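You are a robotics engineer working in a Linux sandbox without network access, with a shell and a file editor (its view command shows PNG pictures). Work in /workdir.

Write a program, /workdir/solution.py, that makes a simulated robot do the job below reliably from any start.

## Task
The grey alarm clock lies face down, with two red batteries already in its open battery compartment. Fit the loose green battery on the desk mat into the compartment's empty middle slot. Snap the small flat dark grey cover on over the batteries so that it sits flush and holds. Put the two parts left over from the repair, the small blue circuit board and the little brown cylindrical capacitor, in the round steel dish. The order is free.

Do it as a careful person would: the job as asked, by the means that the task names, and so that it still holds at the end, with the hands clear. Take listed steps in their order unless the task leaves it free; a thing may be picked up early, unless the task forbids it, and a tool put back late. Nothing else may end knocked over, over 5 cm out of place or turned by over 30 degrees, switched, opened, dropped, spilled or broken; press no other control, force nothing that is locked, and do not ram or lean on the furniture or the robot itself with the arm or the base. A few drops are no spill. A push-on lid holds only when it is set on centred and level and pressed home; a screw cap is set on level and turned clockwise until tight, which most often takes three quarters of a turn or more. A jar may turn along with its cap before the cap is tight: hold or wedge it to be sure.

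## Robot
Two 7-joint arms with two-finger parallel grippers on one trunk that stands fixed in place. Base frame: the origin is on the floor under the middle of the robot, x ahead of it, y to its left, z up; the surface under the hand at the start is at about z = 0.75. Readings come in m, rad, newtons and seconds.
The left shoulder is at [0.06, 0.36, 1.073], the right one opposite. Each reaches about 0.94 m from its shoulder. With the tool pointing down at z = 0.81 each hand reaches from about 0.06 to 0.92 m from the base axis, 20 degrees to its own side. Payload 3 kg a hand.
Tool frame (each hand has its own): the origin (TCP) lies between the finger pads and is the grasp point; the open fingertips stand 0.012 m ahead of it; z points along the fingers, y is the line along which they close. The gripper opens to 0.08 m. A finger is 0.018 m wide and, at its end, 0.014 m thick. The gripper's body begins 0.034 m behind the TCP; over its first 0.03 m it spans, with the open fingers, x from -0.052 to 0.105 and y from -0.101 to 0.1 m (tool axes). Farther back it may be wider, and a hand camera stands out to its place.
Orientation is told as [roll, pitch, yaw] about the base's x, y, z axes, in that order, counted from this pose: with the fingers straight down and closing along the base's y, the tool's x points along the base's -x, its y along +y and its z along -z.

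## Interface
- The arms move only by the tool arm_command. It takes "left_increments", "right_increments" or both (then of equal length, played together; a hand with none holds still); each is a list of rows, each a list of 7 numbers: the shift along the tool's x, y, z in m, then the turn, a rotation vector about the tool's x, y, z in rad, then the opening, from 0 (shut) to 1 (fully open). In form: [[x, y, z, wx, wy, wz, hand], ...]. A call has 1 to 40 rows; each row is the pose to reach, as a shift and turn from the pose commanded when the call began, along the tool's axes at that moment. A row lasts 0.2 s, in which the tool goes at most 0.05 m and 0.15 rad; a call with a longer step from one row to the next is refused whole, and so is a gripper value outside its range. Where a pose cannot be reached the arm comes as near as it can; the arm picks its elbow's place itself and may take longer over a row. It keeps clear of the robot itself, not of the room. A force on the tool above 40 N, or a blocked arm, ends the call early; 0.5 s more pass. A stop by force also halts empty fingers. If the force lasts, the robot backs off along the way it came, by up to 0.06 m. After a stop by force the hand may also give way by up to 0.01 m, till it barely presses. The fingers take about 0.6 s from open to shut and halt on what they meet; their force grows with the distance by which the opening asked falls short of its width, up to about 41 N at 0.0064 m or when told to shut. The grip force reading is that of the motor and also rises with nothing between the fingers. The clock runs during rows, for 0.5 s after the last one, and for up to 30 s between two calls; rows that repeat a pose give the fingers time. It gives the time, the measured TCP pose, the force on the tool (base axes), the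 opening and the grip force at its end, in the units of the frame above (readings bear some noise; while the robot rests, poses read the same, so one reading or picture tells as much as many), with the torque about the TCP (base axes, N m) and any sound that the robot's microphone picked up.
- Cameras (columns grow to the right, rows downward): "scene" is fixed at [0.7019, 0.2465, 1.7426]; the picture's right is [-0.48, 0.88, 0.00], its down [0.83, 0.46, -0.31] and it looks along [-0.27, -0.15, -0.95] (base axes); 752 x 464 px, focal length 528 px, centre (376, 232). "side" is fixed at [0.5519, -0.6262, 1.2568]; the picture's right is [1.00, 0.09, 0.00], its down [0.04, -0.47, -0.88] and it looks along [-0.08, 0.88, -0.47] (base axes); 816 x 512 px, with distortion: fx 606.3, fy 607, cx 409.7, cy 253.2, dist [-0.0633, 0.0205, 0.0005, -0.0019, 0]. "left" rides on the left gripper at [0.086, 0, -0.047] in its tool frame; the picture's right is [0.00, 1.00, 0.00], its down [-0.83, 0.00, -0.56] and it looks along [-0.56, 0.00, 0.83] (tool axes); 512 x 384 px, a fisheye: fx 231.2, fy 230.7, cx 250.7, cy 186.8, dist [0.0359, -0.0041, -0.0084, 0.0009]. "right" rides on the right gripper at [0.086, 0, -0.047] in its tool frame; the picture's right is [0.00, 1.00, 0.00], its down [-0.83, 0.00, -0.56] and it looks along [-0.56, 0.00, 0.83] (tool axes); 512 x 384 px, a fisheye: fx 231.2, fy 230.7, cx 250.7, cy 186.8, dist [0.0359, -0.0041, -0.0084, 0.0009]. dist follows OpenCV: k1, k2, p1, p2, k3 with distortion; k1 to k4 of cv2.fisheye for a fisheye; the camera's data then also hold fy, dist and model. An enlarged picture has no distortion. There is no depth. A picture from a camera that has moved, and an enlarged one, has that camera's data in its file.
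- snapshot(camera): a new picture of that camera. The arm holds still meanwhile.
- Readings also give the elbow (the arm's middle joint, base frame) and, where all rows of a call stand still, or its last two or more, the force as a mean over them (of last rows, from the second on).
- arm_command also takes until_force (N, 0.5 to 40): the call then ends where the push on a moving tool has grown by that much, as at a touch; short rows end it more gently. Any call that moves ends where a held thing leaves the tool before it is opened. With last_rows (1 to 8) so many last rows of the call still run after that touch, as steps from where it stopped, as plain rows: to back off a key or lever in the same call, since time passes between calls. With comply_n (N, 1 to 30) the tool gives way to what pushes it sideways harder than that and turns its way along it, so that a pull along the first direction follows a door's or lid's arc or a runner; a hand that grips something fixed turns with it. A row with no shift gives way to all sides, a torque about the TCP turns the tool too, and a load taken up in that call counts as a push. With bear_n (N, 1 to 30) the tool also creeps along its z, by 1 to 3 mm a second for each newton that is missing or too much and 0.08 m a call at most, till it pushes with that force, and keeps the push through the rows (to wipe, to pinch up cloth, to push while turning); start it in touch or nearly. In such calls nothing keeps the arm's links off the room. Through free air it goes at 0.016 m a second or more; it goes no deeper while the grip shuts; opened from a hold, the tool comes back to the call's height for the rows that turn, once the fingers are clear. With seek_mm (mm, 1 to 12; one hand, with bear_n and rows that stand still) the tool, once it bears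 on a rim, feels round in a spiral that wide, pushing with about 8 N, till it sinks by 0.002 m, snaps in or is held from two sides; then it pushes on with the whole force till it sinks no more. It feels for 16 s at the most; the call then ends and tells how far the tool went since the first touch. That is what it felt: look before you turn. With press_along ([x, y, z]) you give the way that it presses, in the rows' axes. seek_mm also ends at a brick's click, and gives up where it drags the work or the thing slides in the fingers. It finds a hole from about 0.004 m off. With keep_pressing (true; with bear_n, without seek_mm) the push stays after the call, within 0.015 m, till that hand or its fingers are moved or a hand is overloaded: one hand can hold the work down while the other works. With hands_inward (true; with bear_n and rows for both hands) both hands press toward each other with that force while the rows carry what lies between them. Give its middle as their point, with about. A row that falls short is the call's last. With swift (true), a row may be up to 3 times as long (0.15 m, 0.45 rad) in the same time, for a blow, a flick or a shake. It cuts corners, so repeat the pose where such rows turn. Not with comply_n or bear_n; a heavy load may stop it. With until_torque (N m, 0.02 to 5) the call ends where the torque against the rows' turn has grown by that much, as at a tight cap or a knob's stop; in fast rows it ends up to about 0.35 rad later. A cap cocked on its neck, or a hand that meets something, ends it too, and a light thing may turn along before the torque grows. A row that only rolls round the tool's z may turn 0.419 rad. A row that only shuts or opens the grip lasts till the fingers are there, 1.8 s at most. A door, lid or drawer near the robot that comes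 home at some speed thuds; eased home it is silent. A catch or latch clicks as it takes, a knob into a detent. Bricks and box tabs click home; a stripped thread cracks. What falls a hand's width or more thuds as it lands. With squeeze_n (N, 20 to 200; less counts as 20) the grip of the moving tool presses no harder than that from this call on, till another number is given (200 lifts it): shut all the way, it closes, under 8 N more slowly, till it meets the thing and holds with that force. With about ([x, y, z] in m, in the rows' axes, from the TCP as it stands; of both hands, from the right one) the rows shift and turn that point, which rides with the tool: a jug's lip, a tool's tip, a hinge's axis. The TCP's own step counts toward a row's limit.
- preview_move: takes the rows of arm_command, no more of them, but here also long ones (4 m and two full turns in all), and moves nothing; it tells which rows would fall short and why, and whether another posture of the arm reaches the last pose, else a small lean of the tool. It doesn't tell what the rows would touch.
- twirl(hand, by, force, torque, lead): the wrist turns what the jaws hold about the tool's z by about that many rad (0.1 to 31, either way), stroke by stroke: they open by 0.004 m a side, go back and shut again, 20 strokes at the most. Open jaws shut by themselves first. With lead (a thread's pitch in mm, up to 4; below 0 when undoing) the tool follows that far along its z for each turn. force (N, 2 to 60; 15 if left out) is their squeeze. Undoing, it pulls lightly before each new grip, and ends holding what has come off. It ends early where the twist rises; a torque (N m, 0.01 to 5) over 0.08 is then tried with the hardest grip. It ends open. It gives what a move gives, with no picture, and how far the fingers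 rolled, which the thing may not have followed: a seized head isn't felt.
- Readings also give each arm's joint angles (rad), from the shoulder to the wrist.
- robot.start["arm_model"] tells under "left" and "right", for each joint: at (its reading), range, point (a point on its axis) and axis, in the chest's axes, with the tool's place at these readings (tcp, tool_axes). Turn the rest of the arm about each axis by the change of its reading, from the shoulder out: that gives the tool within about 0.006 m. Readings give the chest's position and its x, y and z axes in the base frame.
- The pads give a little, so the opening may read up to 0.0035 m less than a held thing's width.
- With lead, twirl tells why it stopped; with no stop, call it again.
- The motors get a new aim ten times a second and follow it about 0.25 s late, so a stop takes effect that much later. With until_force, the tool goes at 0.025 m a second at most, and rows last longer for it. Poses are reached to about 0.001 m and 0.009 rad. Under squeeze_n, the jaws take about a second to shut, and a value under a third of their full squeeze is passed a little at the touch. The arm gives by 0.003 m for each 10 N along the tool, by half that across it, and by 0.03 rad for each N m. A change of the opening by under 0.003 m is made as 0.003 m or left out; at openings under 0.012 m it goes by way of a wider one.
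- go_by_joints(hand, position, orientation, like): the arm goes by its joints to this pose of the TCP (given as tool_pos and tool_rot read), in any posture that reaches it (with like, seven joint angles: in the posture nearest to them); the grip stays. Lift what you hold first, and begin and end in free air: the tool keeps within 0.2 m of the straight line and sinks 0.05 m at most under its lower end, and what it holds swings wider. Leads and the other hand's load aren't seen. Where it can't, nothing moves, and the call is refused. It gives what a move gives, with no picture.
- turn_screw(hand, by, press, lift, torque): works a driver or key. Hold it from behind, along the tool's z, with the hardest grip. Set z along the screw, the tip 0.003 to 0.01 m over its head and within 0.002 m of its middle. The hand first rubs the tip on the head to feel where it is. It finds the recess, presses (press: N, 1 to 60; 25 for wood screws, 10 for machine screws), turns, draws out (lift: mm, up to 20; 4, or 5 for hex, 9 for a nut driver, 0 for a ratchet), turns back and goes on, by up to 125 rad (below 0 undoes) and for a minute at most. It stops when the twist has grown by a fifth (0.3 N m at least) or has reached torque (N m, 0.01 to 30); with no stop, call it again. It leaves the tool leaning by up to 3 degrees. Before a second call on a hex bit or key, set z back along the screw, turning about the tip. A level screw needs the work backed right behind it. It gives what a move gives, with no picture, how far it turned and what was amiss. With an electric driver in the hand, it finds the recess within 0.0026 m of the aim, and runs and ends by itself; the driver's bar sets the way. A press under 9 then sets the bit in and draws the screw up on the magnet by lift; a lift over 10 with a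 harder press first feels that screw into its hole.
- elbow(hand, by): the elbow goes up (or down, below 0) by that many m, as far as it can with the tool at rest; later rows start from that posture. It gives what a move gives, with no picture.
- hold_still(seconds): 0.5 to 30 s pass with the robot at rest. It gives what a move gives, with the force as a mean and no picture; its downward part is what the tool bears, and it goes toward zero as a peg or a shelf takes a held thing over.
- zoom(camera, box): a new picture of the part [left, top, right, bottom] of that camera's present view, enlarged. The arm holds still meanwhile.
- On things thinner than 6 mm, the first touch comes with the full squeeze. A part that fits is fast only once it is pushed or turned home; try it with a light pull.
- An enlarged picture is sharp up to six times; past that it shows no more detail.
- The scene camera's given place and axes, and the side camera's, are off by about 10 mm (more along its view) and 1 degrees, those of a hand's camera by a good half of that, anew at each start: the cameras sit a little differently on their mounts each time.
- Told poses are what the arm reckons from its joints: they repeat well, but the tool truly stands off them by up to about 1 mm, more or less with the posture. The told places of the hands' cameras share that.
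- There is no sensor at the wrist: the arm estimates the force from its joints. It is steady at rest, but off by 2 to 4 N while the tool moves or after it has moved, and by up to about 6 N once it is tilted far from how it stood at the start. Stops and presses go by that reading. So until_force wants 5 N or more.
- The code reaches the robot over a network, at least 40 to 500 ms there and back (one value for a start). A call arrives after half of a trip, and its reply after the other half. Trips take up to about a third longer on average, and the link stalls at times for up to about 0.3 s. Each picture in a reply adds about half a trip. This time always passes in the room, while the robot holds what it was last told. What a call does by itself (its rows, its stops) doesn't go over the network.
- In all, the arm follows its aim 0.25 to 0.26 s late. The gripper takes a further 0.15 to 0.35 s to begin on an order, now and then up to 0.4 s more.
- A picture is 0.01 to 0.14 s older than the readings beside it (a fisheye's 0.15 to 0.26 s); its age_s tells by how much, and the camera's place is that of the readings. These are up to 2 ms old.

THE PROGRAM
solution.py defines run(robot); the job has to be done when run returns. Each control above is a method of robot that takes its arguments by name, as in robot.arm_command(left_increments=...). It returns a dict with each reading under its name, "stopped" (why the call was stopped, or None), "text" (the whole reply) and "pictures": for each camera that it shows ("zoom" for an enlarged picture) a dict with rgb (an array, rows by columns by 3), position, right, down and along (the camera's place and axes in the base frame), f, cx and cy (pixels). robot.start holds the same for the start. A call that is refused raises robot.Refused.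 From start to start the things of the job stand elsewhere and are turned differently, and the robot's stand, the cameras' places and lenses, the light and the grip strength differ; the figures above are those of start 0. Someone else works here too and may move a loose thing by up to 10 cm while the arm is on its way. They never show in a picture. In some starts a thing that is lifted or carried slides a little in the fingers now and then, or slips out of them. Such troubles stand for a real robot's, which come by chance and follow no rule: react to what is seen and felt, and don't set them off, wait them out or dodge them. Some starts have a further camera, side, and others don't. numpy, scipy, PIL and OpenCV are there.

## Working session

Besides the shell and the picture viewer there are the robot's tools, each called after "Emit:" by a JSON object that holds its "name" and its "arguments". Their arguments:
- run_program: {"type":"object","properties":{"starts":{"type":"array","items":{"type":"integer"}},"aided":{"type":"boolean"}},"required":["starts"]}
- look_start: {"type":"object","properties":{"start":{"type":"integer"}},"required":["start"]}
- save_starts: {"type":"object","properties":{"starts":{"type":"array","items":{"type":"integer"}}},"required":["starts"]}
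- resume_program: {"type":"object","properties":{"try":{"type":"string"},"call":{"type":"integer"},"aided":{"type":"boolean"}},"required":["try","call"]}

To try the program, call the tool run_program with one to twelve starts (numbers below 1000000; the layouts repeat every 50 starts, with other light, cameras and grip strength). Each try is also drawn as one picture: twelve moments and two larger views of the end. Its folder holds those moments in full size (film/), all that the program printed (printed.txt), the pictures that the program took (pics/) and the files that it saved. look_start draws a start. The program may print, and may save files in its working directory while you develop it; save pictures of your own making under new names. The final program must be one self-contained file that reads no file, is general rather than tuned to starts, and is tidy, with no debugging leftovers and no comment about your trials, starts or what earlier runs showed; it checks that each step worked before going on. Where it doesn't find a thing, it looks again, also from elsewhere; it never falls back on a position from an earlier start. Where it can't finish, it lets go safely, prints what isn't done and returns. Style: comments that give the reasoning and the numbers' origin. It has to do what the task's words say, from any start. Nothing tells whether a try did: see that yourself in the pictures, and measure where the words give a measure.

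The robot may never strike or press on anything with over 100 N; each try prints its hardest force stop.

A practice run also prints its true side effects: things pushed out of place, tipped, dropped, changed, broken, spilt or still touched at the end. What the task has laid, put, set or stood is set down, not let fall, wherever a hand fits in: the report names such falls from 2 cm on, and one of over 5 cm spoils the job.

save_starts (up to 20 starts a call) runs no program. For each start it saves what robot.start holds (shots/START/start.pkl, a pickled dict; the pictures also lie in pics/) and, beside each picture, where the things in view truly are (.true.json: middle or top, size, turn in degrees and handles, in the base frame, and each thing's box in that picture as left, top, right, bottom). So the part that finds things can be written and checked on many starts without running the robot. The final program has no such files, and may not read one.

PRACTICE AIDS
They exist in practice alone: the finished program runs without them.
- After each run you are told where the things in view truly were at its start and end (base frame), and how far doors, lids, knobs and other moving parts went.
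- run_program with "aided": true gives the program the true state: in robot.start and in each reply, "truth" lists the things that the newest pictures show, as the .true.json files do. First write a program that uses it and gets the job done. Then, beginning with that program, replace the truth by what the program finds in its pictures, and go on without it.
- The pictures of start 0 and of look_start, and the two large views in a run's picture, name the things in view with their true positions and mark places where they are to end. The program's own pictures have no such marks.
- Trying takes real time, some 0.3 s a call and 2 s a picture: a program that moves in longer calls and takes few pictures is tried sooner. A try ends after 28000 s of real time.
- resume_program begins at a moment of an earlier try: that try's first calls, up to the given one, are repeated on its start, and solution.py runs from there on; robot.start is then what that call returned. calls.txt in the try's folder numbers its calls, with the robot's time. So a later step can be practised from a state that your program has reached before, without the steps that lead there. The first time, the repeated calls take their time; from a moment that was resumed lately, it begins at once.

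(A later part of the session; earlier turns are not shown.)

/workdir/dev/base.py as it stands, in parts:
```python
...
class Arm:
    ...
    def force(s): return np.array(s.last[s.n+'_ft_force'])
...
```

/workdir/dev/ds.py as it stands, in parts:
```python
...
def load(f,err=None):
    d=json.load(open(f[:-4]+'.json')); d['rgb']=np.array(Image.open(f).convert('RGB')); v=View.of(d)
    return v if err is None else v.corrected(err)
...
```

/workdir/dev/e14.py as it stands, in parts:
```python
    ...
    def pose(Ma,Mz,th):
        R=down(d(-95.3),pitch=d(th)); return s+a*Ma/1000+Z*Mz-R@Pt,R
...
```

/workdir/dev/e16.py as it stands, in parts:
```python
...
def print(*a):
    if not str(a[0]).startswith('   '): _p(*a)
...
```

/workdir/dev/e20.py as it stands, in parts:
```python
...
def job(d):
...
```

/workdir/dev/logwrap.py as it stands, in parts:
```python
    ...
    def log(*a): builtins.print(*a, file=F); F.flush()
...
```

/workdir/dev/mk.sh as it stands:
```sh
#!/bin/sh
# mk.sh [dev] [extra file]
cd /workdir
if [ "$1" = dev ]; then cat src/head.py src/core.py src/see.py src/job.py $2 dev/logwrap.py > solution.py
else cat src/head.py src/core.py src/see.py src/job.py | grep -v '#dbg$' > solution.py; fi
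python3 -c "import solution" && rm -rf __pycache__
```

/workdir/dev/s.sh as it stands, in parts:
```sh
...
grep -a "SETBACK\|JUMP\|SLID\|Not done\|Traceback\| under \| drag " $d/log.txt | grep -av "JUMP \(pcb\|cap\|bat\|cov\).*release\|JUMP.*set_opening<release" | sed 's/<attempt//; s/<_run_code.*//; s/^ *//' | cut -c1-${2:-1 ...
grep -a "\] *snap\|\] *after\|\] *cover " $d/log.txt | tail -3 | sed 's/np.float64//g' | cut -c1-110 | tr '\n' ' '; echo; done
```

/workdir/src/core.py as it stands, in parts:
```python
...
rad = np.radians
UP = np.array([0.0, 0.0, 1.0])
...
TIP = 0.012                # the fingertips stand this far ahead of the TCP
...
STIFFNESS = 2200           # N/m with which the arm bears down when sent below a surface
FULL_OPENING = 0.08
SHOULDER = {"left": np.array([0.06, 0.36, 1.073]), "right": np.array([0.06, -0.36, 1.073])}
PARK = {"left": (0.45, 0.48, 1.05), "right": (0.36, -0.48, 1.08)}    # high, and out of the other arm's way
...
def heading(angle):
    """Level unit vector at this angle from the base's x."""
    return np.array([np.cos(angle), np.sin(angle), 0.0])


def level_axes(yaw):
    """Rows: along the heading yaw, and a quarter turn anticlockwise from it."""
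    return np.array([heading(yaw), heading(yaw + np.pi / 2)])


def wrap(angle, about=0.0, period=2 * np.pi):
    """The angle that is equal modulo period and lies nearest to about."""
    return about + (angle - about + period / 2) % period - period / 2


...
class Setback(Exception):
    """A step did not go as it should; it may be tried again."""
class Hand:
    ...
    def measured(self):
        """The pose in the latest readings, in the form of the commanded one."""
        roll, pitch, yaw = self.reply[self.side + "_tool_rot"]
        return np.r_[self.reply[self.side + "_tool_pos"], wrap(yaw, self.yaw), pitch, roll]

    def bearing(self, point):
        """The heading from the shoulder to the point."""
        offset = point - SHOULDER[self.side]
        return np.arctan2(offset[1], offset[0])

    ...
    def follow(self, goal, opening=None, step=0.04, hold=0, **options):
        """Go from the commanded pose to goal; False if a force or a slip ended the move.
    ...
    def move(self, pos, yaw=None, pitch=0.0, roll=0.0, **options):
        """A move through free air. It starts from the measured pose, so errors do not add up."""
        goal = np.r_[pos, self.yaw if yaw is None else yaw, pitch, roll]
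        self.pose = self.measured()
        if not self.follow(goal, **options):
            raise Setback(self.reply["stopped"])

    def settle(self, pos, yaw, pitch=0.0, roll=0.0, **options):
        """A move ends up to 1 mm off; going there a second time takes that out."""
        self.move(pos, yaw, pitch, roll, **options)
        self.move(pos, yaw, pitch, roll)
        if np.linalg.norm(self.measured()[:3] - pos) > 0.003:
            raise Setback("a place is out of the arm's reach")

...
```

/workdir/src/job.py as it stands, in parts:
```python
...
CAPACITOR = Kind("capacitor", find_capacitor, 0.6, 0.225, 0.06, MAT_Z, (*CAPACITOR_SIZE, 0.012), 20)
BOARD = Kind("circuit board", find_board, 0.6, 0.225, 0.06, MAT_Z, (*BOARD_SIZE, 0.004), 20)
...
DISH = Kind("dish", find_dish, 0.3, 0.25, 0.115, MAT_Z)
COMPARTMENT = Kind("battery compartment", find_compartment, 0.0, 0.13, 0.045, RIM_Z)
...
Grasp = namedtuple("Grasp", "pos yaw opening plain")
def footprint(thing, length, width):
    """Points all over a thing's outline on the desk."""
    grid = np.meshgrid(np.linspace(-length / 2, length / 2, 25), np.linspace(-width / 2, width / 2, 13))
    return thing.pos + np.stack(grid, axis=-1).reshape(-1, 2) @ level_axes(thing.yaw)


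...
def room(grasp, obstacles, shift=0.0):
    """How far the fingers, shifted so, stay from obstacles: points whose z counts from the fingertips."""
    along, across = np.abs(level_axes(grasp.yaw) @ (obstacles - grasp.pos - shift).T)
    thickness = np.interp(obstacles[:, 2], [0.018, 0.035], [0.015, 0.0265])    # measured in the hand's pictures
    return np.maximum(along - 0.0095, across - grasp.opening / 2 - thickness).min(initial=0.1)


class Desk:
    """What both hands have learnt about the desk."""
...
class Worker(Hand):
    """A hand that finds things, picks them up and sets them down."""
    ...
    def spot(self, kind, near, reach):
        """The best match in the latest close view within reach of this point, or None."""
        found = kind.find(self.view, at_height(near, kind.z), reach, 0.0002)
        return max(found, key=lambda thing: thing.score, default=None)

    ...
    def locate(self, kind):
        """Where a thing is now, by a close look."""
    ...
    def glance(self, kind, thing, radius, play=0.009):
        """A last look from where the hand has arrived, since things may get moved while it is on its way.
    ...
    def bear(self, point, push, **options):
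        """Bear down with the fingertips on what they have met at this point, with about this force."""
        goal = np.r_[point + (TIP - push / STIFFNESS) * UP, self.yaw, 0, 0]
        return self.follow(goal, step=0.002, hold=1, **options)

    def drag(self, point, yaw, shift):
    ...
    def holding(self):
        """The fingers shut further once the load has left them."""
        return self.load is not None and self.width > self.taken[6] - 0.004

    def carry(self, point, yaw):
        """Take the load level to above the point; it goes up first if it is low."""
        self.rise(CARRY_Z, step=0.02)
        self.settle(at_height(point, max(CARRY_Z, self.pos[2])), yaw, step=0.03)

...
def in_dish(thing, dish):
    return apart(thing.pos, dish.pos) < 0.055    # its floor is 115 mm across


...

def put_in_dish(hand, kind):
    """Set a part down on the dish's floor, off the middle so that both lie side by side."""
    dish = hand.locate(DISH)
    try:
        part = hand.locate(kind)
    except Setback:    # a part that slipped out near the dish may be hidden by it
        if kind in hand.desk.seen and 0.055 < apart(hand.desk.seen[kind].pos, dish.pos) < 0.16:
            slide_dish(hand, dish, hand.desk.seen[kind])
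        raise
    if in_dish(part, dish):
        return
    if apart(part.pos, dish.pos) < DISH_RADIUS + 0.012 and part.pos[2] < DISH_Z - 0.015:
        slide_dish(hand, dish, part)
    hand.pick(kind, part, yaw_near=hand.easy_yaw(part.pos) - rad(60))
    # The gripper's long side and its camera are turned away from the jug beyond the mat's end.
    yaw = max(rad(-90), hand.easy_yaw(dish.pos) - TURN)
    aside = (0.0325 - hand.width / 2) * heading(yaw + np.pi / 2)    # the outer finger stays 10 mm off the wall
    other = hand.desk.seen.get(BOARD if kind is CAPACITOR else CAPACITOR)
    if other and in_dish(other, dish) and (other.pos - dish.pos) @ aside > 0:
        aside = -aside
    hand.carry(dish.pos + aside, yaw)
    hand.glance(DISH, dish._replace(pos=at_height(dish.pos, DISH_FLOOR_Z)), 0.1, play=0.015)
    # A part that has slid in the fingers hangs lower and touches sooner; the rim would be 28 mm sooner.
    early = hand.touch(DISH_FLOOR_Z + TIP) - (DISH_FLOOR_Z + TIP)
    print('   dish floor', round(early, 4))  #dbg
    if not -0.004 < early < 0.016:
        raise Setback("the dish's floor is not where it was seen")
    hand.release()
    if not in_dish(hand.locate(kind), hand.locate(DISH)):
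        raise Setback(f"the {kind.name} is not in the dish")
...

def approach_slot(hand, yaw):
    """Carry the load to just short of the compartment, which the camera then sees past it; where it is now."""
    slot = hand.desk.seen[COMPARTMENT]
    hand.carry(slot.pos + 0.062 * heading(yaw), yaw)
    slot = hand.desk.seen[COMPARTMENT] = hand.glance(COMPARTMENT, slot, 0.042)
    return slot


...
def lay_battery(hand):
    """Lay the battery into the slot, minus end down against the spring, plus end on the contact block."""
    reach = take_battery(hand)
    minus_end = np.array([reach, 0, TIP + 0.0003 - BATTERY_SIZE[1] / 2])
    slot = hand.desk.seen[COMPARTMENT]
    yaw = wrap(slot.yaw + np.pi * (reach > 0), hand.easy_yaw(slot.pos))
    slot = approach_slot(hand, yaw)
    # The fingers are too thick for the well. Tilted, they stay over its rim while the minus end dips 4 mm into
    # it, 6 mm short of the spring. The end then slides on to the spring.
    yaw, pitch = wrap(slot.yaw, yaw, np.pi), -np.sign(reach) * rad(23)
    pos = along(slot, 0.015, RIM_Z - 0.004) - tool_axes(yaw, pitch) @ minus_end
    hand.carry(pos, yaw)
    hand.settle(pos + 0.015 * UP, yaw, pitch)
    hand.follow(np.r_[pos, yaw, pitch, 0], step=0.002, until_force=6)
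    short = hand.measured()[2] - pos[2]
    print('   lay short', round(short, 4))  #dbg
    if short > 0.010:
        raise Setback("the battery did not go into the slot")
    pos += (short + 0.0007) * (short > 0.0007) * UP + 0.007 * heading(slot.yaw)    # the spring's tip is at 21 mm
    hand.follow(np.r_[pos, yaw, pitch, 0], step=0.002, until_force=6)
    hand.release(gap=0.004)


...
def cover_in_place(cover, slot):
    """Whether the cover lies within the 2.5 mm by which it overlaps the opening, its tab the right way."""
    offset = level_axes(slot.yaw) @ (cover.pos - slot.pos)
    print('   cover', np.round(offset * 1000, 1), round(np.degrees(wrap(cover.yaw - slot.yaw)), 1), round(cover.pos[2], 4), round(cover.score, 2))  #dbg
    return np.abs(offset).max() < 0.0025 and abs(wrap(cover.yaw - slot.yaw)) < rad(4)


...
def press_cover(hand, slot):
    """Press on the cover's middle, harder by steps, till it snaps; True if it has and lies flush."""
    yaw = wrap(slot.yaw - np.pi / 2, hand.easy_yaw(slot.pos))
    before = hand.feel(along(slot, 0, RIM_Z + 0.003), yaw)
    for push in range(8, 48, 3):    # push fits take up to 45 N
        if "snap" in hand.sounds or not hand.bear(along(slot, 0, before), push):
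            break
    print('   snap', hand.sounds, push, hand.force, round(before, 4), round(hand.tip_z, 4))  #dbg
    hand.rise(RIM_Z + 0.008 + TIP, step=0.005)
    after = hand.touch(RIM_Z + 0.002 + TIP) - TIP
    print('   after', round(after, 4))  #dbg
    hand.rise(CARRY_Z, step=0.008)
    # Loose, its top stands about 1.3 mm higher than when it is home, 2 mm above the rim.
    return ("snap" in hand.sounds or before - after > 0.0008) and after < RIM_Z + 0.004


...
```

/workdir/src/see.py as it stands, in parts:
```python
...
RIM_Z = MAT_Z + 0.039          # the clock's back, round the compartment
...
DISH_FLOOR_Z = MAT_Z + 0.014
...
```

View /workdir/tmp/a.png

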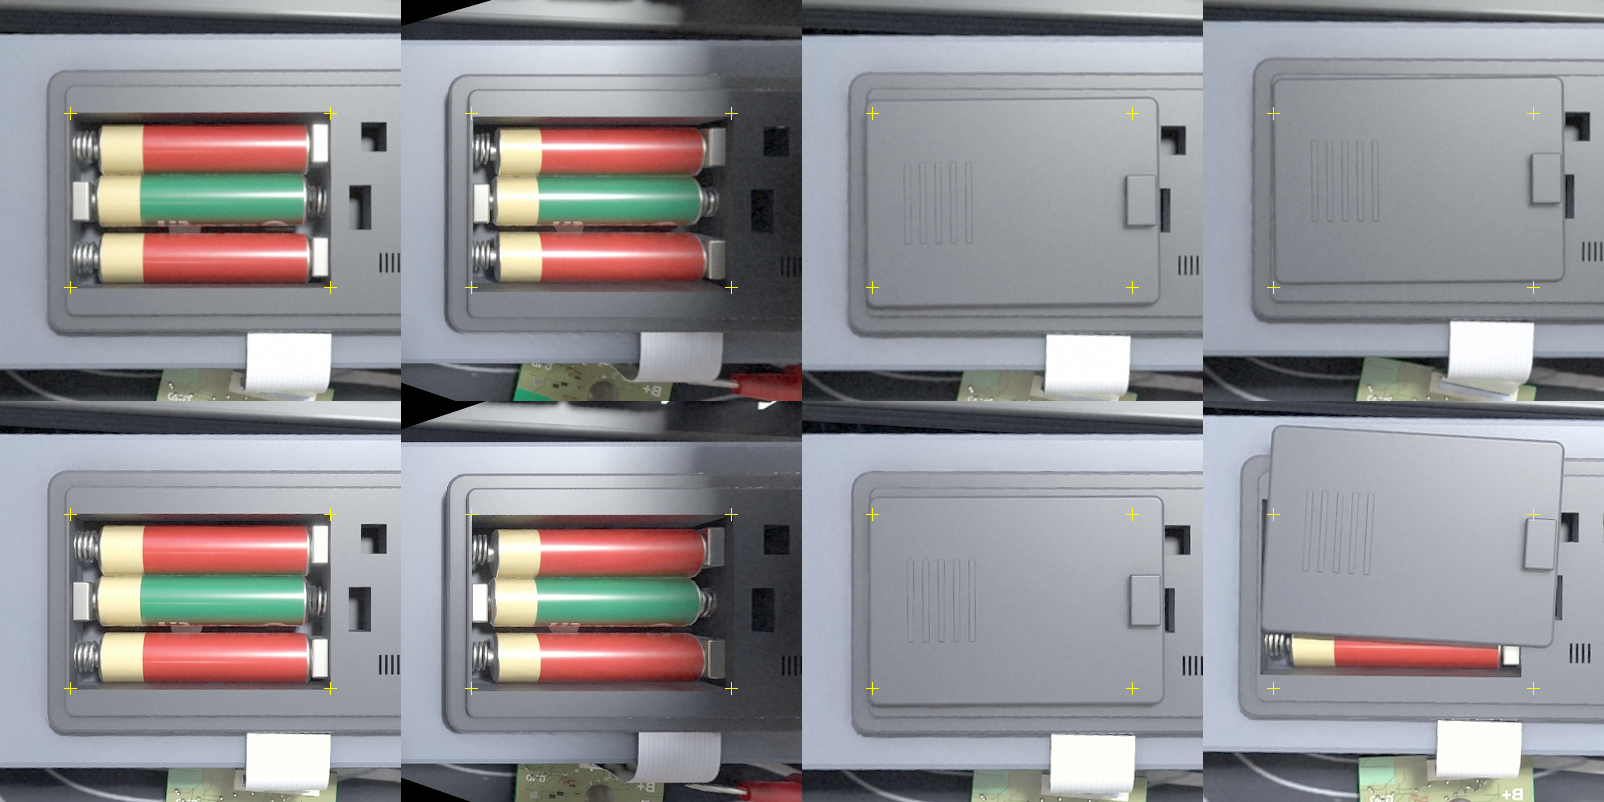

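```bash
cd /workdir; sed -n '226,232p' runs/042_start2031/calls.txt | cut -c1-600; grep -a "\[22[89]\]" runs/042_start2031/log.txt | grep -a mv | cut -c1-300
```

```text
226 364.5 s arm_command
227 364.6 s zoom
228 366.4 s arm_command
229 367.2 s arm_command
230 369.4 s arm_command
231 371.2 s arm_command
232 372.6 s arm_command
      [228] mv settle<carry<lay_cover<fit_cover<attempt left [0.6054, 0.1744, 0.816] [ 0.3  0.1 84.4] w 0.0393 gf 29.0 F [-0.9, -0.5, -0.3]  J [0.48, 0.5, -0.15, 2.11, 0.14, 0.54, 1.7] E [0.2641, 0.2679, 1.311]
      [229] mv settle<carry<lay_cover<fit_cover<attempt left [0.6067, 0.1763, 0.8174] [-0.2 -0.2 84.8] w 0.0393 gf 28.5 F [-0.2, -0.4, -1.0]  J [0.48, 0.5, -0.15, 2.12, 0.14, 0.54, 1.71] E [0.263, 0.2679, 1.3122]
```

```bash
cd /workdir; cat > dev/x_settle.py <<'EOF'

def run(robot):
    np.set_printoptions(suppress=True, precision=1, linewidth=200)
    desk = Desk(); h = Worker(robot, 'left', desk); rng = np.random.default_rng(1)
    out = []
    def err(g): return (h.measured()[:3] - g) * 1000
    for k in range(24):
        g = np.array([0.606 + rng.uniform(-.03, .03), 0.2 + rng.uniform(-.03, .03), 0.87]); yaw = rad(85 + rng.uniform(-5, 5))
        h.move(g + 0.062 * heading(yaw), yaw, step=0.03); h.move(g + 0.062 * heading(yaw), yaw)
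        mode = k % 3; E = []
        h.move(g, yaw, step=0.03); E.append(err(g))
        for i in range(4):
            if mode == 0: h.move(g, yaw)
            elif mode == 1: h.follow(h.pose)
            else:
                h.pose[:3] = g + 0.5 * (h.measured()[:3] - g); h.follow(np.r_[g, yaw, 0, 0])
            E.append(err(g))
        out.append(f'{mode} ' + ' '.join(str(e) for e in E))
    open('out.txt', 'w').write('\n'.join(sorted(out)))
EOF
cat src/head.py src/core.py src/see.py src/job.py dev/x_settle.py > solution.py
```

```text
(no output)
```

Emit:
{"name": "run_program", "arguments": {"starts": [2031]}}

```text
start 2031: the program ran to its end; ended at 161 s after 168 calls; force stops 0; side effects: none; picture: runs/043_start2031/film.png
truly, at the start (base frame, m): small battery middle [0.423, -0.204, 0.758], turned -172.0 degrees; centre clock battery slot top [0.603, 0.175, 0.779], turned -95.0 degrees; alarm clock middle [0.605, 0.196, 0.772], turned -95.0 degrees; salvaged circuit board middle [0.564, -0.241, 0.757], turned 123.0 degrees; steel parts dish middle [0.711, -0.182, 0.774], turned 89.0 degrees; capacitor middle [0.483, -0.132, 0.759], turned 103.0 degrees; test lead plug middle [0.485, 0.227, 0.787], turned -5.0 degrees; test lead plug middle [0.486, 0.24, 0.787], turned -5.0 degrees; small battery middle [0.591, 0.177, 0.785], turned -92.0 degrees; ribbon cable middle [0.567, 0.196, 0.777], its own corners [[0.564, 0.204, 0.762], [0.564, 0.187, 0.762], [0.577, 0.188, 0.788], [0.578, 0.205, 0.788]], 53% lying open; small battery middle [0.614, 0.175, 0.785], turned -92.0 degrees; range dial middle [0.481, 0.275, 0.783], turned to 135.0 degrees (shut 0.0, open 270.0); clock circuit board middle [0.549, 0.19, 0.757],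 turned -90.0 degrees; flat brush middle [0.579, 0.107, 0.774], turned 171.0 degrees; second alt key middle [0.665, 0.204, 0.782], slid to -0.0 (shut 0.0, open 0.004); multimeter middle [0.481, 0.279, 0.766], turned -5.0 degrees
truly, at the end (base frame, m): small battery middle [0.423, -0.204, 0.758], turned -172.0 degrees; centre clock battery slot top [0.603, 0.175, 0.779], turned -95.0 degrees; alarm clock middle [0.605, 0.196, 0.772], turned -95.0 degrees; salvaged circuit board middle [0.564, -0.241, 0.757], turned 123.0 degrees; steel parts dish middle [0.711, -0.182, 0.774], turned 89.0 degrees; capacitor middle [0.483, -0.132, 0.759], turned 103.0 degrees; small battery middle [0.614, 0.175, 0.785], turned -92.0 degrees; fn key middle [0.664, 0.18, 0.782], slid to -0.0 (shut 0.0, open 0.004); small battery middle [0.591, 0.177, 0.785], turned -92.0 degrees; menu key middle [0.663, 0.156, 0.782], slid to -0.0 (shut 0.0, open 0.004); second alt key middle [0.665, 0.204, 0.782], slid to -0.0 (shut 0.0, open 0.004); slash key middle [0.683, 0.182, 0.782], slid to -0.0 (shut 0.0, open 0.004); second ctrl key middle [0.663, 0.133, 0.782], slid to -0.0 (shut 0.0, open 0.004); period key middle [0.684, 0.201, 0.782], slid to -0.0 (shut 0.0, open 0.004); second shift key middle [0.682, 0.146, 0.782], slid to -0.0 (shut 0.0, open 0.004); comma key middle [0.684, 0.22, 0.782], slid to -0.0 (shut 0.0, open 0.004)
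truly, parts that move: range dial turns from 0 (shut) to 270 (open) degrees: 135 at the start, 135 to 135 on the way, 135 at the end; second alt key slides from 0 (shut) to 4 (open) mm: -0 at the start, -0 to -0 on the way, -0 at the end; space key slides from 0 (shut) to 4 (open) mm: -0 at the start, -0 to -0 on the way, -0 at the end; b key slides from 0 (shut) to 4 (open) mm: -0 at the start, -0 to -0 on the way, -0 at the end; v key slides from 0 (shut) to 4 (open) mm: -0 at the start, -0 to -0 on the way, -0 at the end; n key slides from 0 (shut) to 4 (open) mm: -0 at the start, -0 to -0 on the way, -0 at the end; c key slides from 0 (shut) to 4 (open) mm: -0 at the start, -0 to -0 on the way, -0 at the end; alt key slides from 0 (shut) to 4 (open) mm: -0 at the start, -0 to -0 on the way, -0 at the end
```

```bash
cd /workdir; cat runs/043_start2031/out.txt
```

```text
0 [ 0.  -0.3 -0.1] [ 0.  -0.3  0. ] [-0.4  0.2  0. ] [-0.6  0.6  0. ] [ 0.2 -0.4 -0.1]
0 [-0.2 -0.3  0. ] [ 0.8  0.2 -0.2] [ 0.  -0.3  0.1] [-0.6  0.4 -0.1] [ 0.1 -0.4  0.1]
0 [-0.4 -0.  -0.3] [0.5 0.2 0.8] [-0.3 -0.2 -0.4] [ 0.6  0.1 -0.2] [-0.3 -0.1  0.4]
0 [-0.5  0.9 -0.4] [-0.2 -0.  -0.1] [ 0.2 -0.2 -0.1] [ 0.2 -0.1 -0.1] [ 0.1 -0.2  0. ]
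0 [-0.7 -0.4  0.1] [ 0.3  0.2 -0.1] [ 0.3  0.2 -0.1] [-0.7 -0.3 -0.1] [0.4 0.3 0.9]
0 [-0.8 -0.3 -1.2] [0.6 0.8 0.4] [-0.6  0.2  0.4] [-0.  -1.  -0.8] [0.5 0.6 0.4]
0 [-0.9 -0.1  0.9] [ 0.8 -0.1 -0.6] [-0.3  0.4  0.5] [-0.4 -0.7 -0.9] [0.  0.6 0.2]
0 [-1.3  0.4 -0.2] [ 0.9 -0.1 -0.1] [ 0.1 -0.7  0. ] [-0.5  0.2  0. ] [0.3 0.7 0.1]
1 [ 0.2 -0.6 -0.6] [ 0.3 -0.5 -0.6] [ 0.3 -0.5 -0.6] [ 0.3 -0.5 -0.6] [ 0.3 -0.5 -0.6]
1 [ 0.6 -0.9 -0.3] [ 0.3 -0.5 -0.6] [ 0.3 -0.5 -0.5] [ 0.3 -0.5 -0.5] [ 0.3 -0.5 -0.6]
1 [-0.1 -0.4  0.1] [-0.1 -0.7  0.1] [-0.1 -0.6  0. ] [-0.1 -0.6  0.1] [-0.1 -0.6  0.1]
1 [-0.2  0.1 -0.2] [-0.1  0.1 -0.1] [-0.1  0.1 -0.2] [-0.1  0.2 -0.2] [-0.1  0.2 -0.2]
1 [-0.2 -0.3  0.5] [-0.  -0.1  0.3] [ 0.1 -0.1  0.4] [ 0.1 -0.1  0.4] [-0.  -0.1  0.4]
1 [-0.6 -0.2  0.1] [-0.6 -0.6  0.2] [-0.6 -0.5  0.2] [-0.6 -0.6  0.2] [-0.6 -0.6  0.2]
1 [-0.7 -0.2 -0.6] [-0.7 -0.1 -0.6] [-0.6 -0.1 -0.5] [-0.7 -0.1 -0.6] [-0.7 -0.1 -0.6]
1 [-0.7 -0.4 -0.1] [-0.6  0.  -0.2] [-0.6  0.  -0.2] [-0.6  0.  -0.2] [-0.6  0.  -0.2]
2 [ 0.2  0.6 -0.1] [0.1 0.1 0. ] [0.1 0.1 0. ] [0.1 0.1 0. ] [0.1 0.1 0. ]
2 [ 0.3  1.  -0.2] [ 0.1  0.6 -0.3] [ 0.7 -0.4 -0.2] [ 0.7 -0.3 -0.2] [-0.9  0.1 -0.1]
2 [ 0.4 -0.8  0.2] [ 0.5 -0.5  0.4] [-0.1  0.3  0.7] [-0.1  0.4 -0.7] [-0.1  0.4 -0.6]
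2 [-0.   0.5 -0.2] [-0.1 -0.   0.3] [-0.1 -0.   0.3] [-0.1 -0.   0.3] [-0.1 -0.   0.3]
2 [-0.  -0.1 -0.4] [ 0.1 -0.1 -0.7] [-0.1  0.   0.4] [-0.1  0.   0.3] [-0.1  0.   0.3]
2 [-0.1  0.2  0.3] [-0.1  0.   0.2] [-0.1  0.   0.2] [-0.1  0.   0.2] [ 0.5 -0.4 -0.1]
2 [-0.4  0.7 -0.2] [ 0.1 -0.6 -0.3] [ 0.1 -0.5 -0.3] [ 0.1 -0.5 -0.3] [-0.2  0.4  0. ]
2 [0.1 0.3 0.4] [0.1 0.3 0.3] [0.1 0.3 0.3] [ 0.7 -0.9 -0.6] [-0.   0.1  0.2]
```

```bash
cd /workdir; cat > dev/t_creep.py <<'EOF'
import glob,re,numpy as np
R=[]
for d in sorted(glob.glob('runs/04[0-2]_start*')):
    P=[];F=[]
    for l in open(d+'/log.txt'):
        m=re.search(r'mv bear<press_cover\S* left (\[.*?\]) .* F (\[.*?\]) (stop)?',l)
        if m and not m[3]: P.append(eval(m[1]));F.append(eval(m[2]))
    if len(P)<7: continue
    P=np.array(P);F=np.array(F); r=P[0,:2]-[0.06,0.36]; r/=np.linalg.norm(r); t=np.array([-r[1],r[0]]); k=np.arange(len(P))*3
    R.append([np.polyfit(k,y,1)[0] for y in (P[:,:2]@r*1000,P[:,:2]@t*1000,F[:,:2]@r,F[:,:2]@t,F[:,2])])
print(np.round(np.mean(R,0),3),np.round(np.std(R,0),3),len(R))
EOF
python3 dev/t_creep.py; grep -n "" runs/042_start2030/log.txt | sed 's/np.float64//g; s/array//g; s/<attempt//; s/<_run_code[^ ]*//; s/ J \[.*//' | grep -a "\[\(3[0-9]\|4[0-9]\|7[3-9]\|8[0-6]\)\]" | grep -av "pic \|held" | cut -c1-210
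```

```text
[ 0.055 -0.003 -0.217  0.008  0.862] [0.011 0.013 0.048 0.035 0.056] 12
33:      [30] mv pick<put_in_dish right [0.4897, -0.1531, 0.8659] [ 0.1  0.1 13.7] w 0.0378 gf 0.2 F [0.8, -0.2, -0.7] 
34:      [31] mv settle<pick<put_in_dish right [0.4911, -0.1517, 0.8154] [-0.3 -0.1 13.8] w 0.0378 gf 0.1 F [0.9, -0.2, 0.9] 
35:      [32] mv settle<pick<put_in_dish right [0.4897, -0.1524, 0.8164] [ 0.   0.2 13.8] w 0.0378 gf 0.1 F [0.7, 0.0, -0.3] 
37:[33]    glance circuit board (([3.3, 1.2, 0. ]), (0.1), 0.96)
38:      [34] mv touch<pick<put_in_dish right [0.4895, -0.1528, 0.7771] [ 0.   0.2 13.8] w 0.0378 gf 0.0 F [1.0, -0.4, 0.4] 
39:      [35] mv touch<pick<put_in_dish right [0.49, -0.1524, 0.7656] [ 0.   0.2 13.8] w 0.0378 gf 0.0 F [1.1, 0.0, -0.2] stop
40:[35]    touch 0.7536
41:      [36] mv pick<put_in_dish right [0.49, -0.1524, 0.7656] [ 0.   0.2 13.8] w 0.0378 gf 0.1 F [1.1, 0.0, -0.2] 
42:      [37] mv pick<put_in_dish right [0.4889, -0.1521, 0.7655] [ 0.   0.2 13.8] w 0.0312 gf 16.9 F [1.3, -0.5, -0.4] 
44:      [38] mv rise<pick<put_in_dish right [0.4891, -0.1521, 0.8168] [ 0.   0.  13.8] w 0.0312 gf 16.6 F [0.8, 0.0, -0.4] 
46:      [39] mv settle<carry<put_in_dish right [0.6984, -0.0981, 0.817] [ -0.3   0.2 -82.5] w 0.0273 gf 0.1 F [0.7, -0.3, -0.1] stop
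47:    [39] t50.8 JUMP pcb [0.678, -0.103, 0.771] 105.0 0 [0.767, 0.775] from [0.489, -0.152, 0.808] settle<carry<put_in_dish
50:      [40] mv settle<carry<set_down<let_go right [0.4881, -0.1519, 0.8176] [ 0.  -0.3 13.9] w 0.0 gf 4.7 F [2.7, -0.5, -1.0] 
51:      [41] mv settle<carry<set_down<let_go right [0.4897, -0.1522, 0.816] [-0.1  0.4 13.8] w 0.0 gf 4.7 F [0.3, 0.1, 0.3] 
52:      [42] mv touch<set_down<let_go right [0.4891, -0.1522, 0.7777] [-0.1  0.4 13.8] w 0.0 gf 4.4 F [0.5, 0.4, -0.5] 
53:      [43] mv touch<set_down<let_go right [0.4895, -0.1519, 0.7654] [-0.1  0.4 13.8] w 0.0 gf 5.0 F [0.5, -0.6, -0.2] stop
54:      [44] mv rise<let_go right [0.4887, -0.1532, 0.8645] [ 0.   0.3 13.7] w 0.0 gf 5.2 F [2.1, -0.7, -1.2] 
55:      [45] mv look<close_look<locate<put_in_dish right [0.7382, -0.1353, 0.9327] [  0.   16.2 -32.2] w 0.0 gf 4.2 F [-0.8, -1.2, -0.8] 
57:      [47] mv look<close_look<locate<put_in_dish right [0.5546, -0.1359, 0.9069] [-0.4 15.9 13.7] w 0.0 gf 5.4 F [0.9, 0.0, -1.1] 
59:      [49] mv look<close_look<locate<put_in_dish right [0.5137, -0.1458, 0.9204] [ 0.3  1.  13.7] w 0.0 gf 5.1 F [0.1, -0.7, -0.3] 
86:      [73] mv pick<put_in_dish right [0.5575, -0.0284, 0.7655] [-0.1 -0.2 67.5] w 0.0179 gf 0.1 F [1.0, -0.4, 0.7] 
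87:      [74] mv pick<put_in_dish right [0.5575, -0.0283, 0.7656] [ 0.3  0.2 68. ] w 0.0113 gf 17.9 F [1.2, -0.6, 0.4] 
89:      [75] mv rise<pick<put_in_dish right [0.557, -0.0285, 0.8163] [ 0.3  0.2 68.1] w 0.0113 gf 18.3 F [0.4, 0.1, -0.6] 
91:      [76] mv settle<carry<put_in_dish right [0.7082, -0.0968, 0.817] [  0.2   0.4 -82.4] w 0.0113 gf 18.5 F [1.5, 0.2, 1.5] 
93:      [77] mv settle<carry<put_in_dish right [0.707, -0.0969, 0.8167] [  0.2  -0.3 -82.4] w 0.0113 gf 18.8 F [1.3, 1.0, 1.1] 
96:[78]    glance dish (([ 0.,  1., 28.]), (0.0), 0.23)
97:      [79] mv touch<put_in_dish right [0.7079, -0.0972, 0.7848] [  0.2  -0.3 -82.4] w 0.0113 gf 18.5 F [0.7, 0.1, 0.9] stop
99:      [80] mv touch<put_in_dish right [0.7071, -0.0967, 0.7845] [  0.2  -0.4 -82.3] w 0.0113 gf 18.8 F [0.9, -0.3, 1.0] stop
101:[80]    dish floor 0.0055
102:      [81] mv set_opening<release<put_in_dish right [0.7072, -0.0966, 0.7845] [  0.2  -0.4 -82.4] w 0.0175 gf 0.2 F [0.9, -0.2, 0.9] 
103:    [81] t117.0 now pcb [0.674, -0.103, 0.773] 106.0 11 [0.766, 0.78] from [0.678, -0.103, 0.771] set_opening<release<put_in_dish
104:    [81] t117.0 now cap [0.708, -0.105, 0.773] 96.0 0 [0.767, 0.779] from [0.708, -0.105, 0.777] set_opening<release<put_in_dish
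105:      [82] mv rise<release<put_in_dish right [0.7068, -0.097, 0.8096] [  0.2  -0.4 -82.3] w 0.0175 gf 0.1 F [0.3, 0.7, -0.6] 
106:    [82] t118.4 JUMP pcb [0.674, -0.103, 0.798] 106.0 11 [0.791, 0.804] from [0.674, -0.103, 0.773] rise<release<put_in_dish
107:      [83] mv rise<look<close_look<locate<put_in_dish right [0.7075, -0.0974, 0.865] [  0.2  -0.3 -82.3] w 0.0175 gf 0.1 F [0.9, -1.0, 0.1] 
108:    [83] t119.4 JUMP pcb [0.674, -0.104, 0.853] 106.0 11 [0.846, 0.86] from [0.674, -0.103, 0.798] rise<look<close_look<locate<put_in_dish
109:      [84] mv look<close_look<locate<put_in_dish right [0.6719, -0.0383, 0.8989] [ 0.2 13.  61.6] w 0.0175 gf 0.1 F [2.4, 0.0, -1.3] 
110:    [84] t124.0 JUMP pcb [0.701, -0.055, 0.887] -110.0 16 [0.876, 0.898] from [0.674, -0.104, 0.853] look<close_look<locate<put_in_dish
111:      [85] mv look<close_look<locate<put_in_dish right [0.6988, -0.0302, 0.9074] [ 0.4 16.2 97.7] w 0.0175 gf 0.1 F [1.4, -1.0, -0.2] 
112:    [85] t125.7 JUMP pcb [0.732, -0.027, 0.895] -74.0 18 [0.883, 0.907] from [0.701, -0.055, 0.887] look<close_look<locate<put_in_dish
```

```bash
cd /workdir; grep -a "mv .*\(carry\|rise<pick\|touch<put_in\|touch<lay\|touch<set_down\| lay_battery\)" runs/0{35,40,41,42}_start*/log.txt | awk '{for(i=1;i<=NF;i++) if($i=="gf" && $(i+1)<14 && $(i-1)>0.004) print}' | sed 's/ J \[.*//; s/<attempt//; s/log.txt: *//' | cut -c1-200 | head -30; grep -ah "ODD.*left the\|ODD.*leaves\|ODD.*slip" runs/042_start2030/log.txt | head -2
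```

```text
runs/035_start6/[297] mv settle<carry<approach_slot<lay_cover<fit_cover left [0.6615, 0.2403, 0.816] [-0.2  0.  85. ] w 0.0189 gf 0.1 F [-0.6, 1.3, -1.9] stop
runs/040_start2002/[203] mv settle<carry<approach_slot<lay_cover<fit_cover left [0.6568, 0.3262, 0.8165] [-0.2 -0.2 87.1] w 0.0218 gf 0.3 F [-0.7, 1.7, -0.8] stop
runs/040_start2003/[207] mv rise<pick<lay_cover<fit_cover left [0.6508, 0.4199, 0.8172] [-0.3 -0.3 89.8] w 0.0308 gf 0.2 F [0.4, 0.8, -1.6] stop
runs/040_start2004/[38] mv settle<carry<put_in_dish right [0.5554, -0.172, 0.8164] [ 0.3  0.1 13.2] w 0.0264 gf 0.2 F [-3.1, 0.0, 0.6] stop
runs/040_start2004/[224] mv rise<pick<lay_cover<fit_cover left [0.6, 0.37, 0.8172] [ 0.1  0.  90.1] w 0.0318 gf 0.0 F [-0.8, 0.7, -0.4] stop
runs/040_start2004/[281] mv settle<carry<lay_cover<fit_cover left [0.6071, 0.1822, 0.8168] [ 0.4  0.2 85. ] w 0.0318 gf 0.1 F [-1.2, 2.7, 1.0] stop
runs/040_start2005/[248] mv rise<pick<lay_cover<fit_cover left [0.5998, 0.3698, 0.8174] [ 0.3  0.3 89.7] w 0.0294 gf 0.1 F [-1.4, 1.7, -0.4] stop
runs/041_start2024/[38] mv rise<pick<put_in_dish right [0.4781, -0.1585, 0.8169] [-0.1 -0.2 95.4] w 0.0262 gf 0.0 F [0.4, 0.3, -1.4] stop
runs/041_start2024/[58] mv settle<carry<put_in_dish right [0.6876, -0.1191, 0.8168] [  0.    0.2 -58.6] w 0.0112 gf 0.0 F [-0.5, 0.5, 0.4] stop
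runs/042_start2030/[39] mv settle<carry<put_in_dish right [0.6984, -0.0981, 0.817] [ -0.3   0.2 -82.5] w 0.0273 gf 0.1 F [0.7, -0.3, -0.1] stop
runs/042_start2037/[206] mv settle<carry<lay_cover<fit_cover left [0.6057, 0.2306, 0.8158] [ 0.3 -0.2 86.4] w 0.0174 gf 0.2 F [0.0, 0.9, -0.1] stop
    [39] ODD settle<carry<put_in_dish<attempt ['stopped in row 12 (right hand): the held thing left the tool; the commanded pose is now the measured one']
```

```bash
cd /workdir; python3 - <<'EOF'
import re
def sub(f,a,b):
    s=open(f).read(); assert s.count(a)==1,(f,a,s.count(a)); open(f,'w').write(s.replace(a,b))
sub('src/core.py','''        """A move ends up to 1 mm off; going there a second time takes that out."""
        self.move(pos, yaw, pitch, roll, **options)
        self.move(pos, yaw, pitch, roll)
        if''','''        """A move ends up to 1.5 mm off. The joints stick, so nudges take out two thirds of that, not all."""
        self.move(pos, yaw, pitch, roll, **options)
        for _ in range(6):
            goal, error = self.pose, self.measured() - self.pose
            if np.linalg.norm(error[:2]) < 0.0005 and abs(error[2]) < 0.0008:
                break
            self.pose = goal + error * 2 / 3
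            if not self.follow(goal):
                raise Setback(self.reply["stopped"])
        if''')
sub('src/core.py','''FULL_OPENING = 0.08
''','''SPLAY = 0.00009            # m/N by which the tool then tends away from the shoulder
FULL_OPENING = 0.08
''')
sub('src/job.py','''        """Bear down with the fingertips on what they have met at this point, with about this force."""
        goal = np.r_[point + (TIP - push / STIFFNESS) * UP, self.yaw, 0, 0]
        return self.follow(goal, step=0.002, hold=1, **options)
''','''        """Bear straight down with the fingertips on what they have met at this point, with about this force."""
        pos = point + (TIP - push / STIFFNESS) * UP - SPLAY * push * heading(self.bearing(point))
        return self.follow(np.r_[pos, self.yaw, 0, 0], step=0.002, hold=1, **options)
''')
sub('src/job.py','''        """The fingers shut further once the load has left them."""
        return self.load is not None and self.width > self.taken[6] - 0.004
''','''        """Once the load has left them, the fingers either shut further or go slack."""
        slack = self.reply[self.side + "_gripper_force"] < 5
        return self.load is not None and self.width > self.taken[6] - 0.004 and not slack
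''')
sub('src/job.py','''def approach_slot(hand, yaw):
    """Carry the load to just short of the compartment, which the camera then sees past it; where it is now."""
    slot = hand.desk.seen[COMPARTMENT]
    hand.carry(slot.pos + 0.062 * heading(yaw), yaw)
    slot = hand.desk.seen[COMPARTMENT] = hand.glance(COMPARTMENT, slot, 0.042)
    return slot
''','''def approach_slot(hand, slot, yaw):
    """Carry the load to just short of the compartment and make sure, looking past it, that this has not moved.

    The hand's shadow hides one end of the opening, which may seem to shift it by 3 mm; the close look stays better.
    """
    hand.carry(slot.pos + 0.062 * heading(yaw), yaw)
    hand.glance(COMPARTMENT, slot, 0.042, play=0.004)
''')
sub('src/job.py','''    slot = approach_slot(hand, yaw)
    # The fingers''','''    approach_slot(hand, slot, yaw)
    # The fingers''')
sub('src/job.py','''    yaw, pitch = wrap(slot.yaw, yaw, np.pi), -np.sign(reach) * rad(23)
''','''    pitch = -np.sign(reach) * rad(23)
''')
sub('src/job.py','''    slot = approach_slot(hand, yaw)
    hand.carry(slot.pos + grip @ level_axes(slot.yaw), wrap(slot.yaw + turn, yaw))
''','''    approach_slot(hand, slot, yaw)
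    hand.carry(slot.pos + grip @ level_axes(slot.yaw), yaw)
''')
sub('src/job.py','''    """Whether the cover lies within the 2.5 mm by which it overlaps the opening, its tab the right way."""''',
'''    """Whether the cover lies centred, its tab the right way: it overlaps the opening by no more than 2.5 mm."""''')
sub('src/job.py','''    return np.abs(offset).max() < 0.0025 and abs(wrap(cover.yaw - slot.yaw)) < rad(4)''',
'''    return np.linalg.norm(offset) < 0.0016 and abs(wrap(cover.yaw - slot.yaw)) < rad(3)''')
sub('src/job.py','''    for push in range(8, 48, 3):    # push fits take up to 45 N''','''    for push in range(8, 42, 3):    # up to what the arm allows''')
sub('src/job.py','''    # Loose, its top stands about 1.3 mm higher than when it is home, 2 mm above the rim.
    return ("snap" in hand.sounds or before - after > 0.0008) and after < RIM_Z + 0.004
''','''    return "snap" in hand.sounds and after < RIM_Z + 0.004    # home, its top is 2 mm above the rim
''')
sub('src/job.py','''def put_in_dish(hand, kind):
    """Set a part down on the dish's floor, off the middle so that both lie side by side."""
    dish = hand.locate(DISH)
    try:''','''def free_place(hand, dish, yaw, occupied):
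    """Where in the dish the load can be let go: off the middle, and with the fingers clear of these points."""
    # At either extreme, the outer finger or the load's end stays 10 mm off the wall.
    extremes = np.array([0.0475 - hand.load.size[0] / 2, 0.0325 - hand.width / 2])
    places = [dish.pos + extremes * heading(rad(angle))[:2] @ level_axes(yaw)
              for angle in (90, 270, 0, 180, 45, 135, 225, 315)]
    points = occupied - DISH_FLOOR_Z * UP
    return max(places, key=lambda place: min(room(Grasp(place, yaw, hand.width + 0.006, False), points), 0.003))


def put_in_dish(hand, kind):
    """Set a part down on the dish's floor, beside the other part if that is there already."""
    dish = hand.locate(DISH)
    other = BOARD if kind is CAPACITOR else CAPACITOR
    there = hand.spot(other, dish.pos, 0.075) or hand.desk.seen.get(other)
    occupied = footprint(there, *other.size[:2]) if there else np.empty((0, 3))
    try:''')
sub('src/job.py','''    aside = (0.0325 - hand.width / 2) * heading(yaw + np.pi / 2)    # the outer finger stays 10 mm off the wall
    other = hand.desk.seen.get(BOARD if kind is CAPACITOR else CAPACITOR)
    if other and in_dish(other, dish) and (other.pos - dish.pos) @ aside > 0:
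        aside = -aside
    hand.carry(dish.pos + aside, yaw)
''','''    hand.carry(free_place(hand, dish, yaw, occupied), yaw)
''')
EOF
grep -n "glance(" src/job.py
```

```text
152:    def glance(self, kind, thing, radius, play=0.009):
239:                self.glance(kind, thing, 0.04)
358:    hand.glance(DISH, dish._replace(pos=at_height(dish.pos, DISH_FLOOR_Z)), 0.1, play=0.015)
382:    hand.glance(COMPARTMENT, slot, 0.042, play=0.004)
```

```bash
cd /workdir; python3 - <<'EOF'
def sub(f,a,b):
    s=open(f).read(); assert s.count(a)==1,(f,a,s.count(a)); open(f,'w').write(s.replace(a,b))
sub('src/job.py','''    """Carry the load to just short of the compartment and make sure, looking past it, that this has not moved.

    The hand's shadow hides one end of the opening, which may seem to shift it by 3 mm; the close look stays better.
    """
    hand.carry(slot.pos + 0.062 * heading(yaw), yaw)
    hand.glance(COMPARTMENT, slot, 0.042, play=0.004)
''','''    """Carry the load to just short of the compartment, which the camera then sees past it; where it is now."""
    hand.carry(slot.pos + 0.062 * heading(yaw), yaw)
    return hand.glance(COMPARTMENT, slot, 0.042, play=0.004)
''')
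sub('src/job.py','''    approach_slot(hand, slot, yaw)
    # The fingers''','''    slot = approach_slot(hand, slot, yaw)
    # The fingers''')
sub('src/job.py','''    pitch = -np.sign(reach) * rad(23)
''','''    yaw, pitch = wrap(slot.yaw, yaw, np.pi), -np.sign(reach) * rad(23)
''')
sub('src/job.py','''    approach_slot(hand, slot, yaw)
    hand.carry(slot.pos + grip''','''    approach_slot(hand, slot, yaw)    # only a check: with one end of the opening in shadow, it may be 3 mm off
    hand.carry(slot.pos + grip''')
EOF
dev/mk.sh dev; awk 'length>120' solution.py | grep -v '#dbg' | head -3 | cut -c1-80
```

```text
    names = {'small battery': 'bat', 'capacitor': 'cap', 'salvaged circuit board
                if abs(d @ heading(S['slot'][1])) < 0.008 and 0.007 < abs(d @ he
                    ro = r[side + '_tool_rot']; A = tool_axes(ro[2], ro[1], ro[0
```

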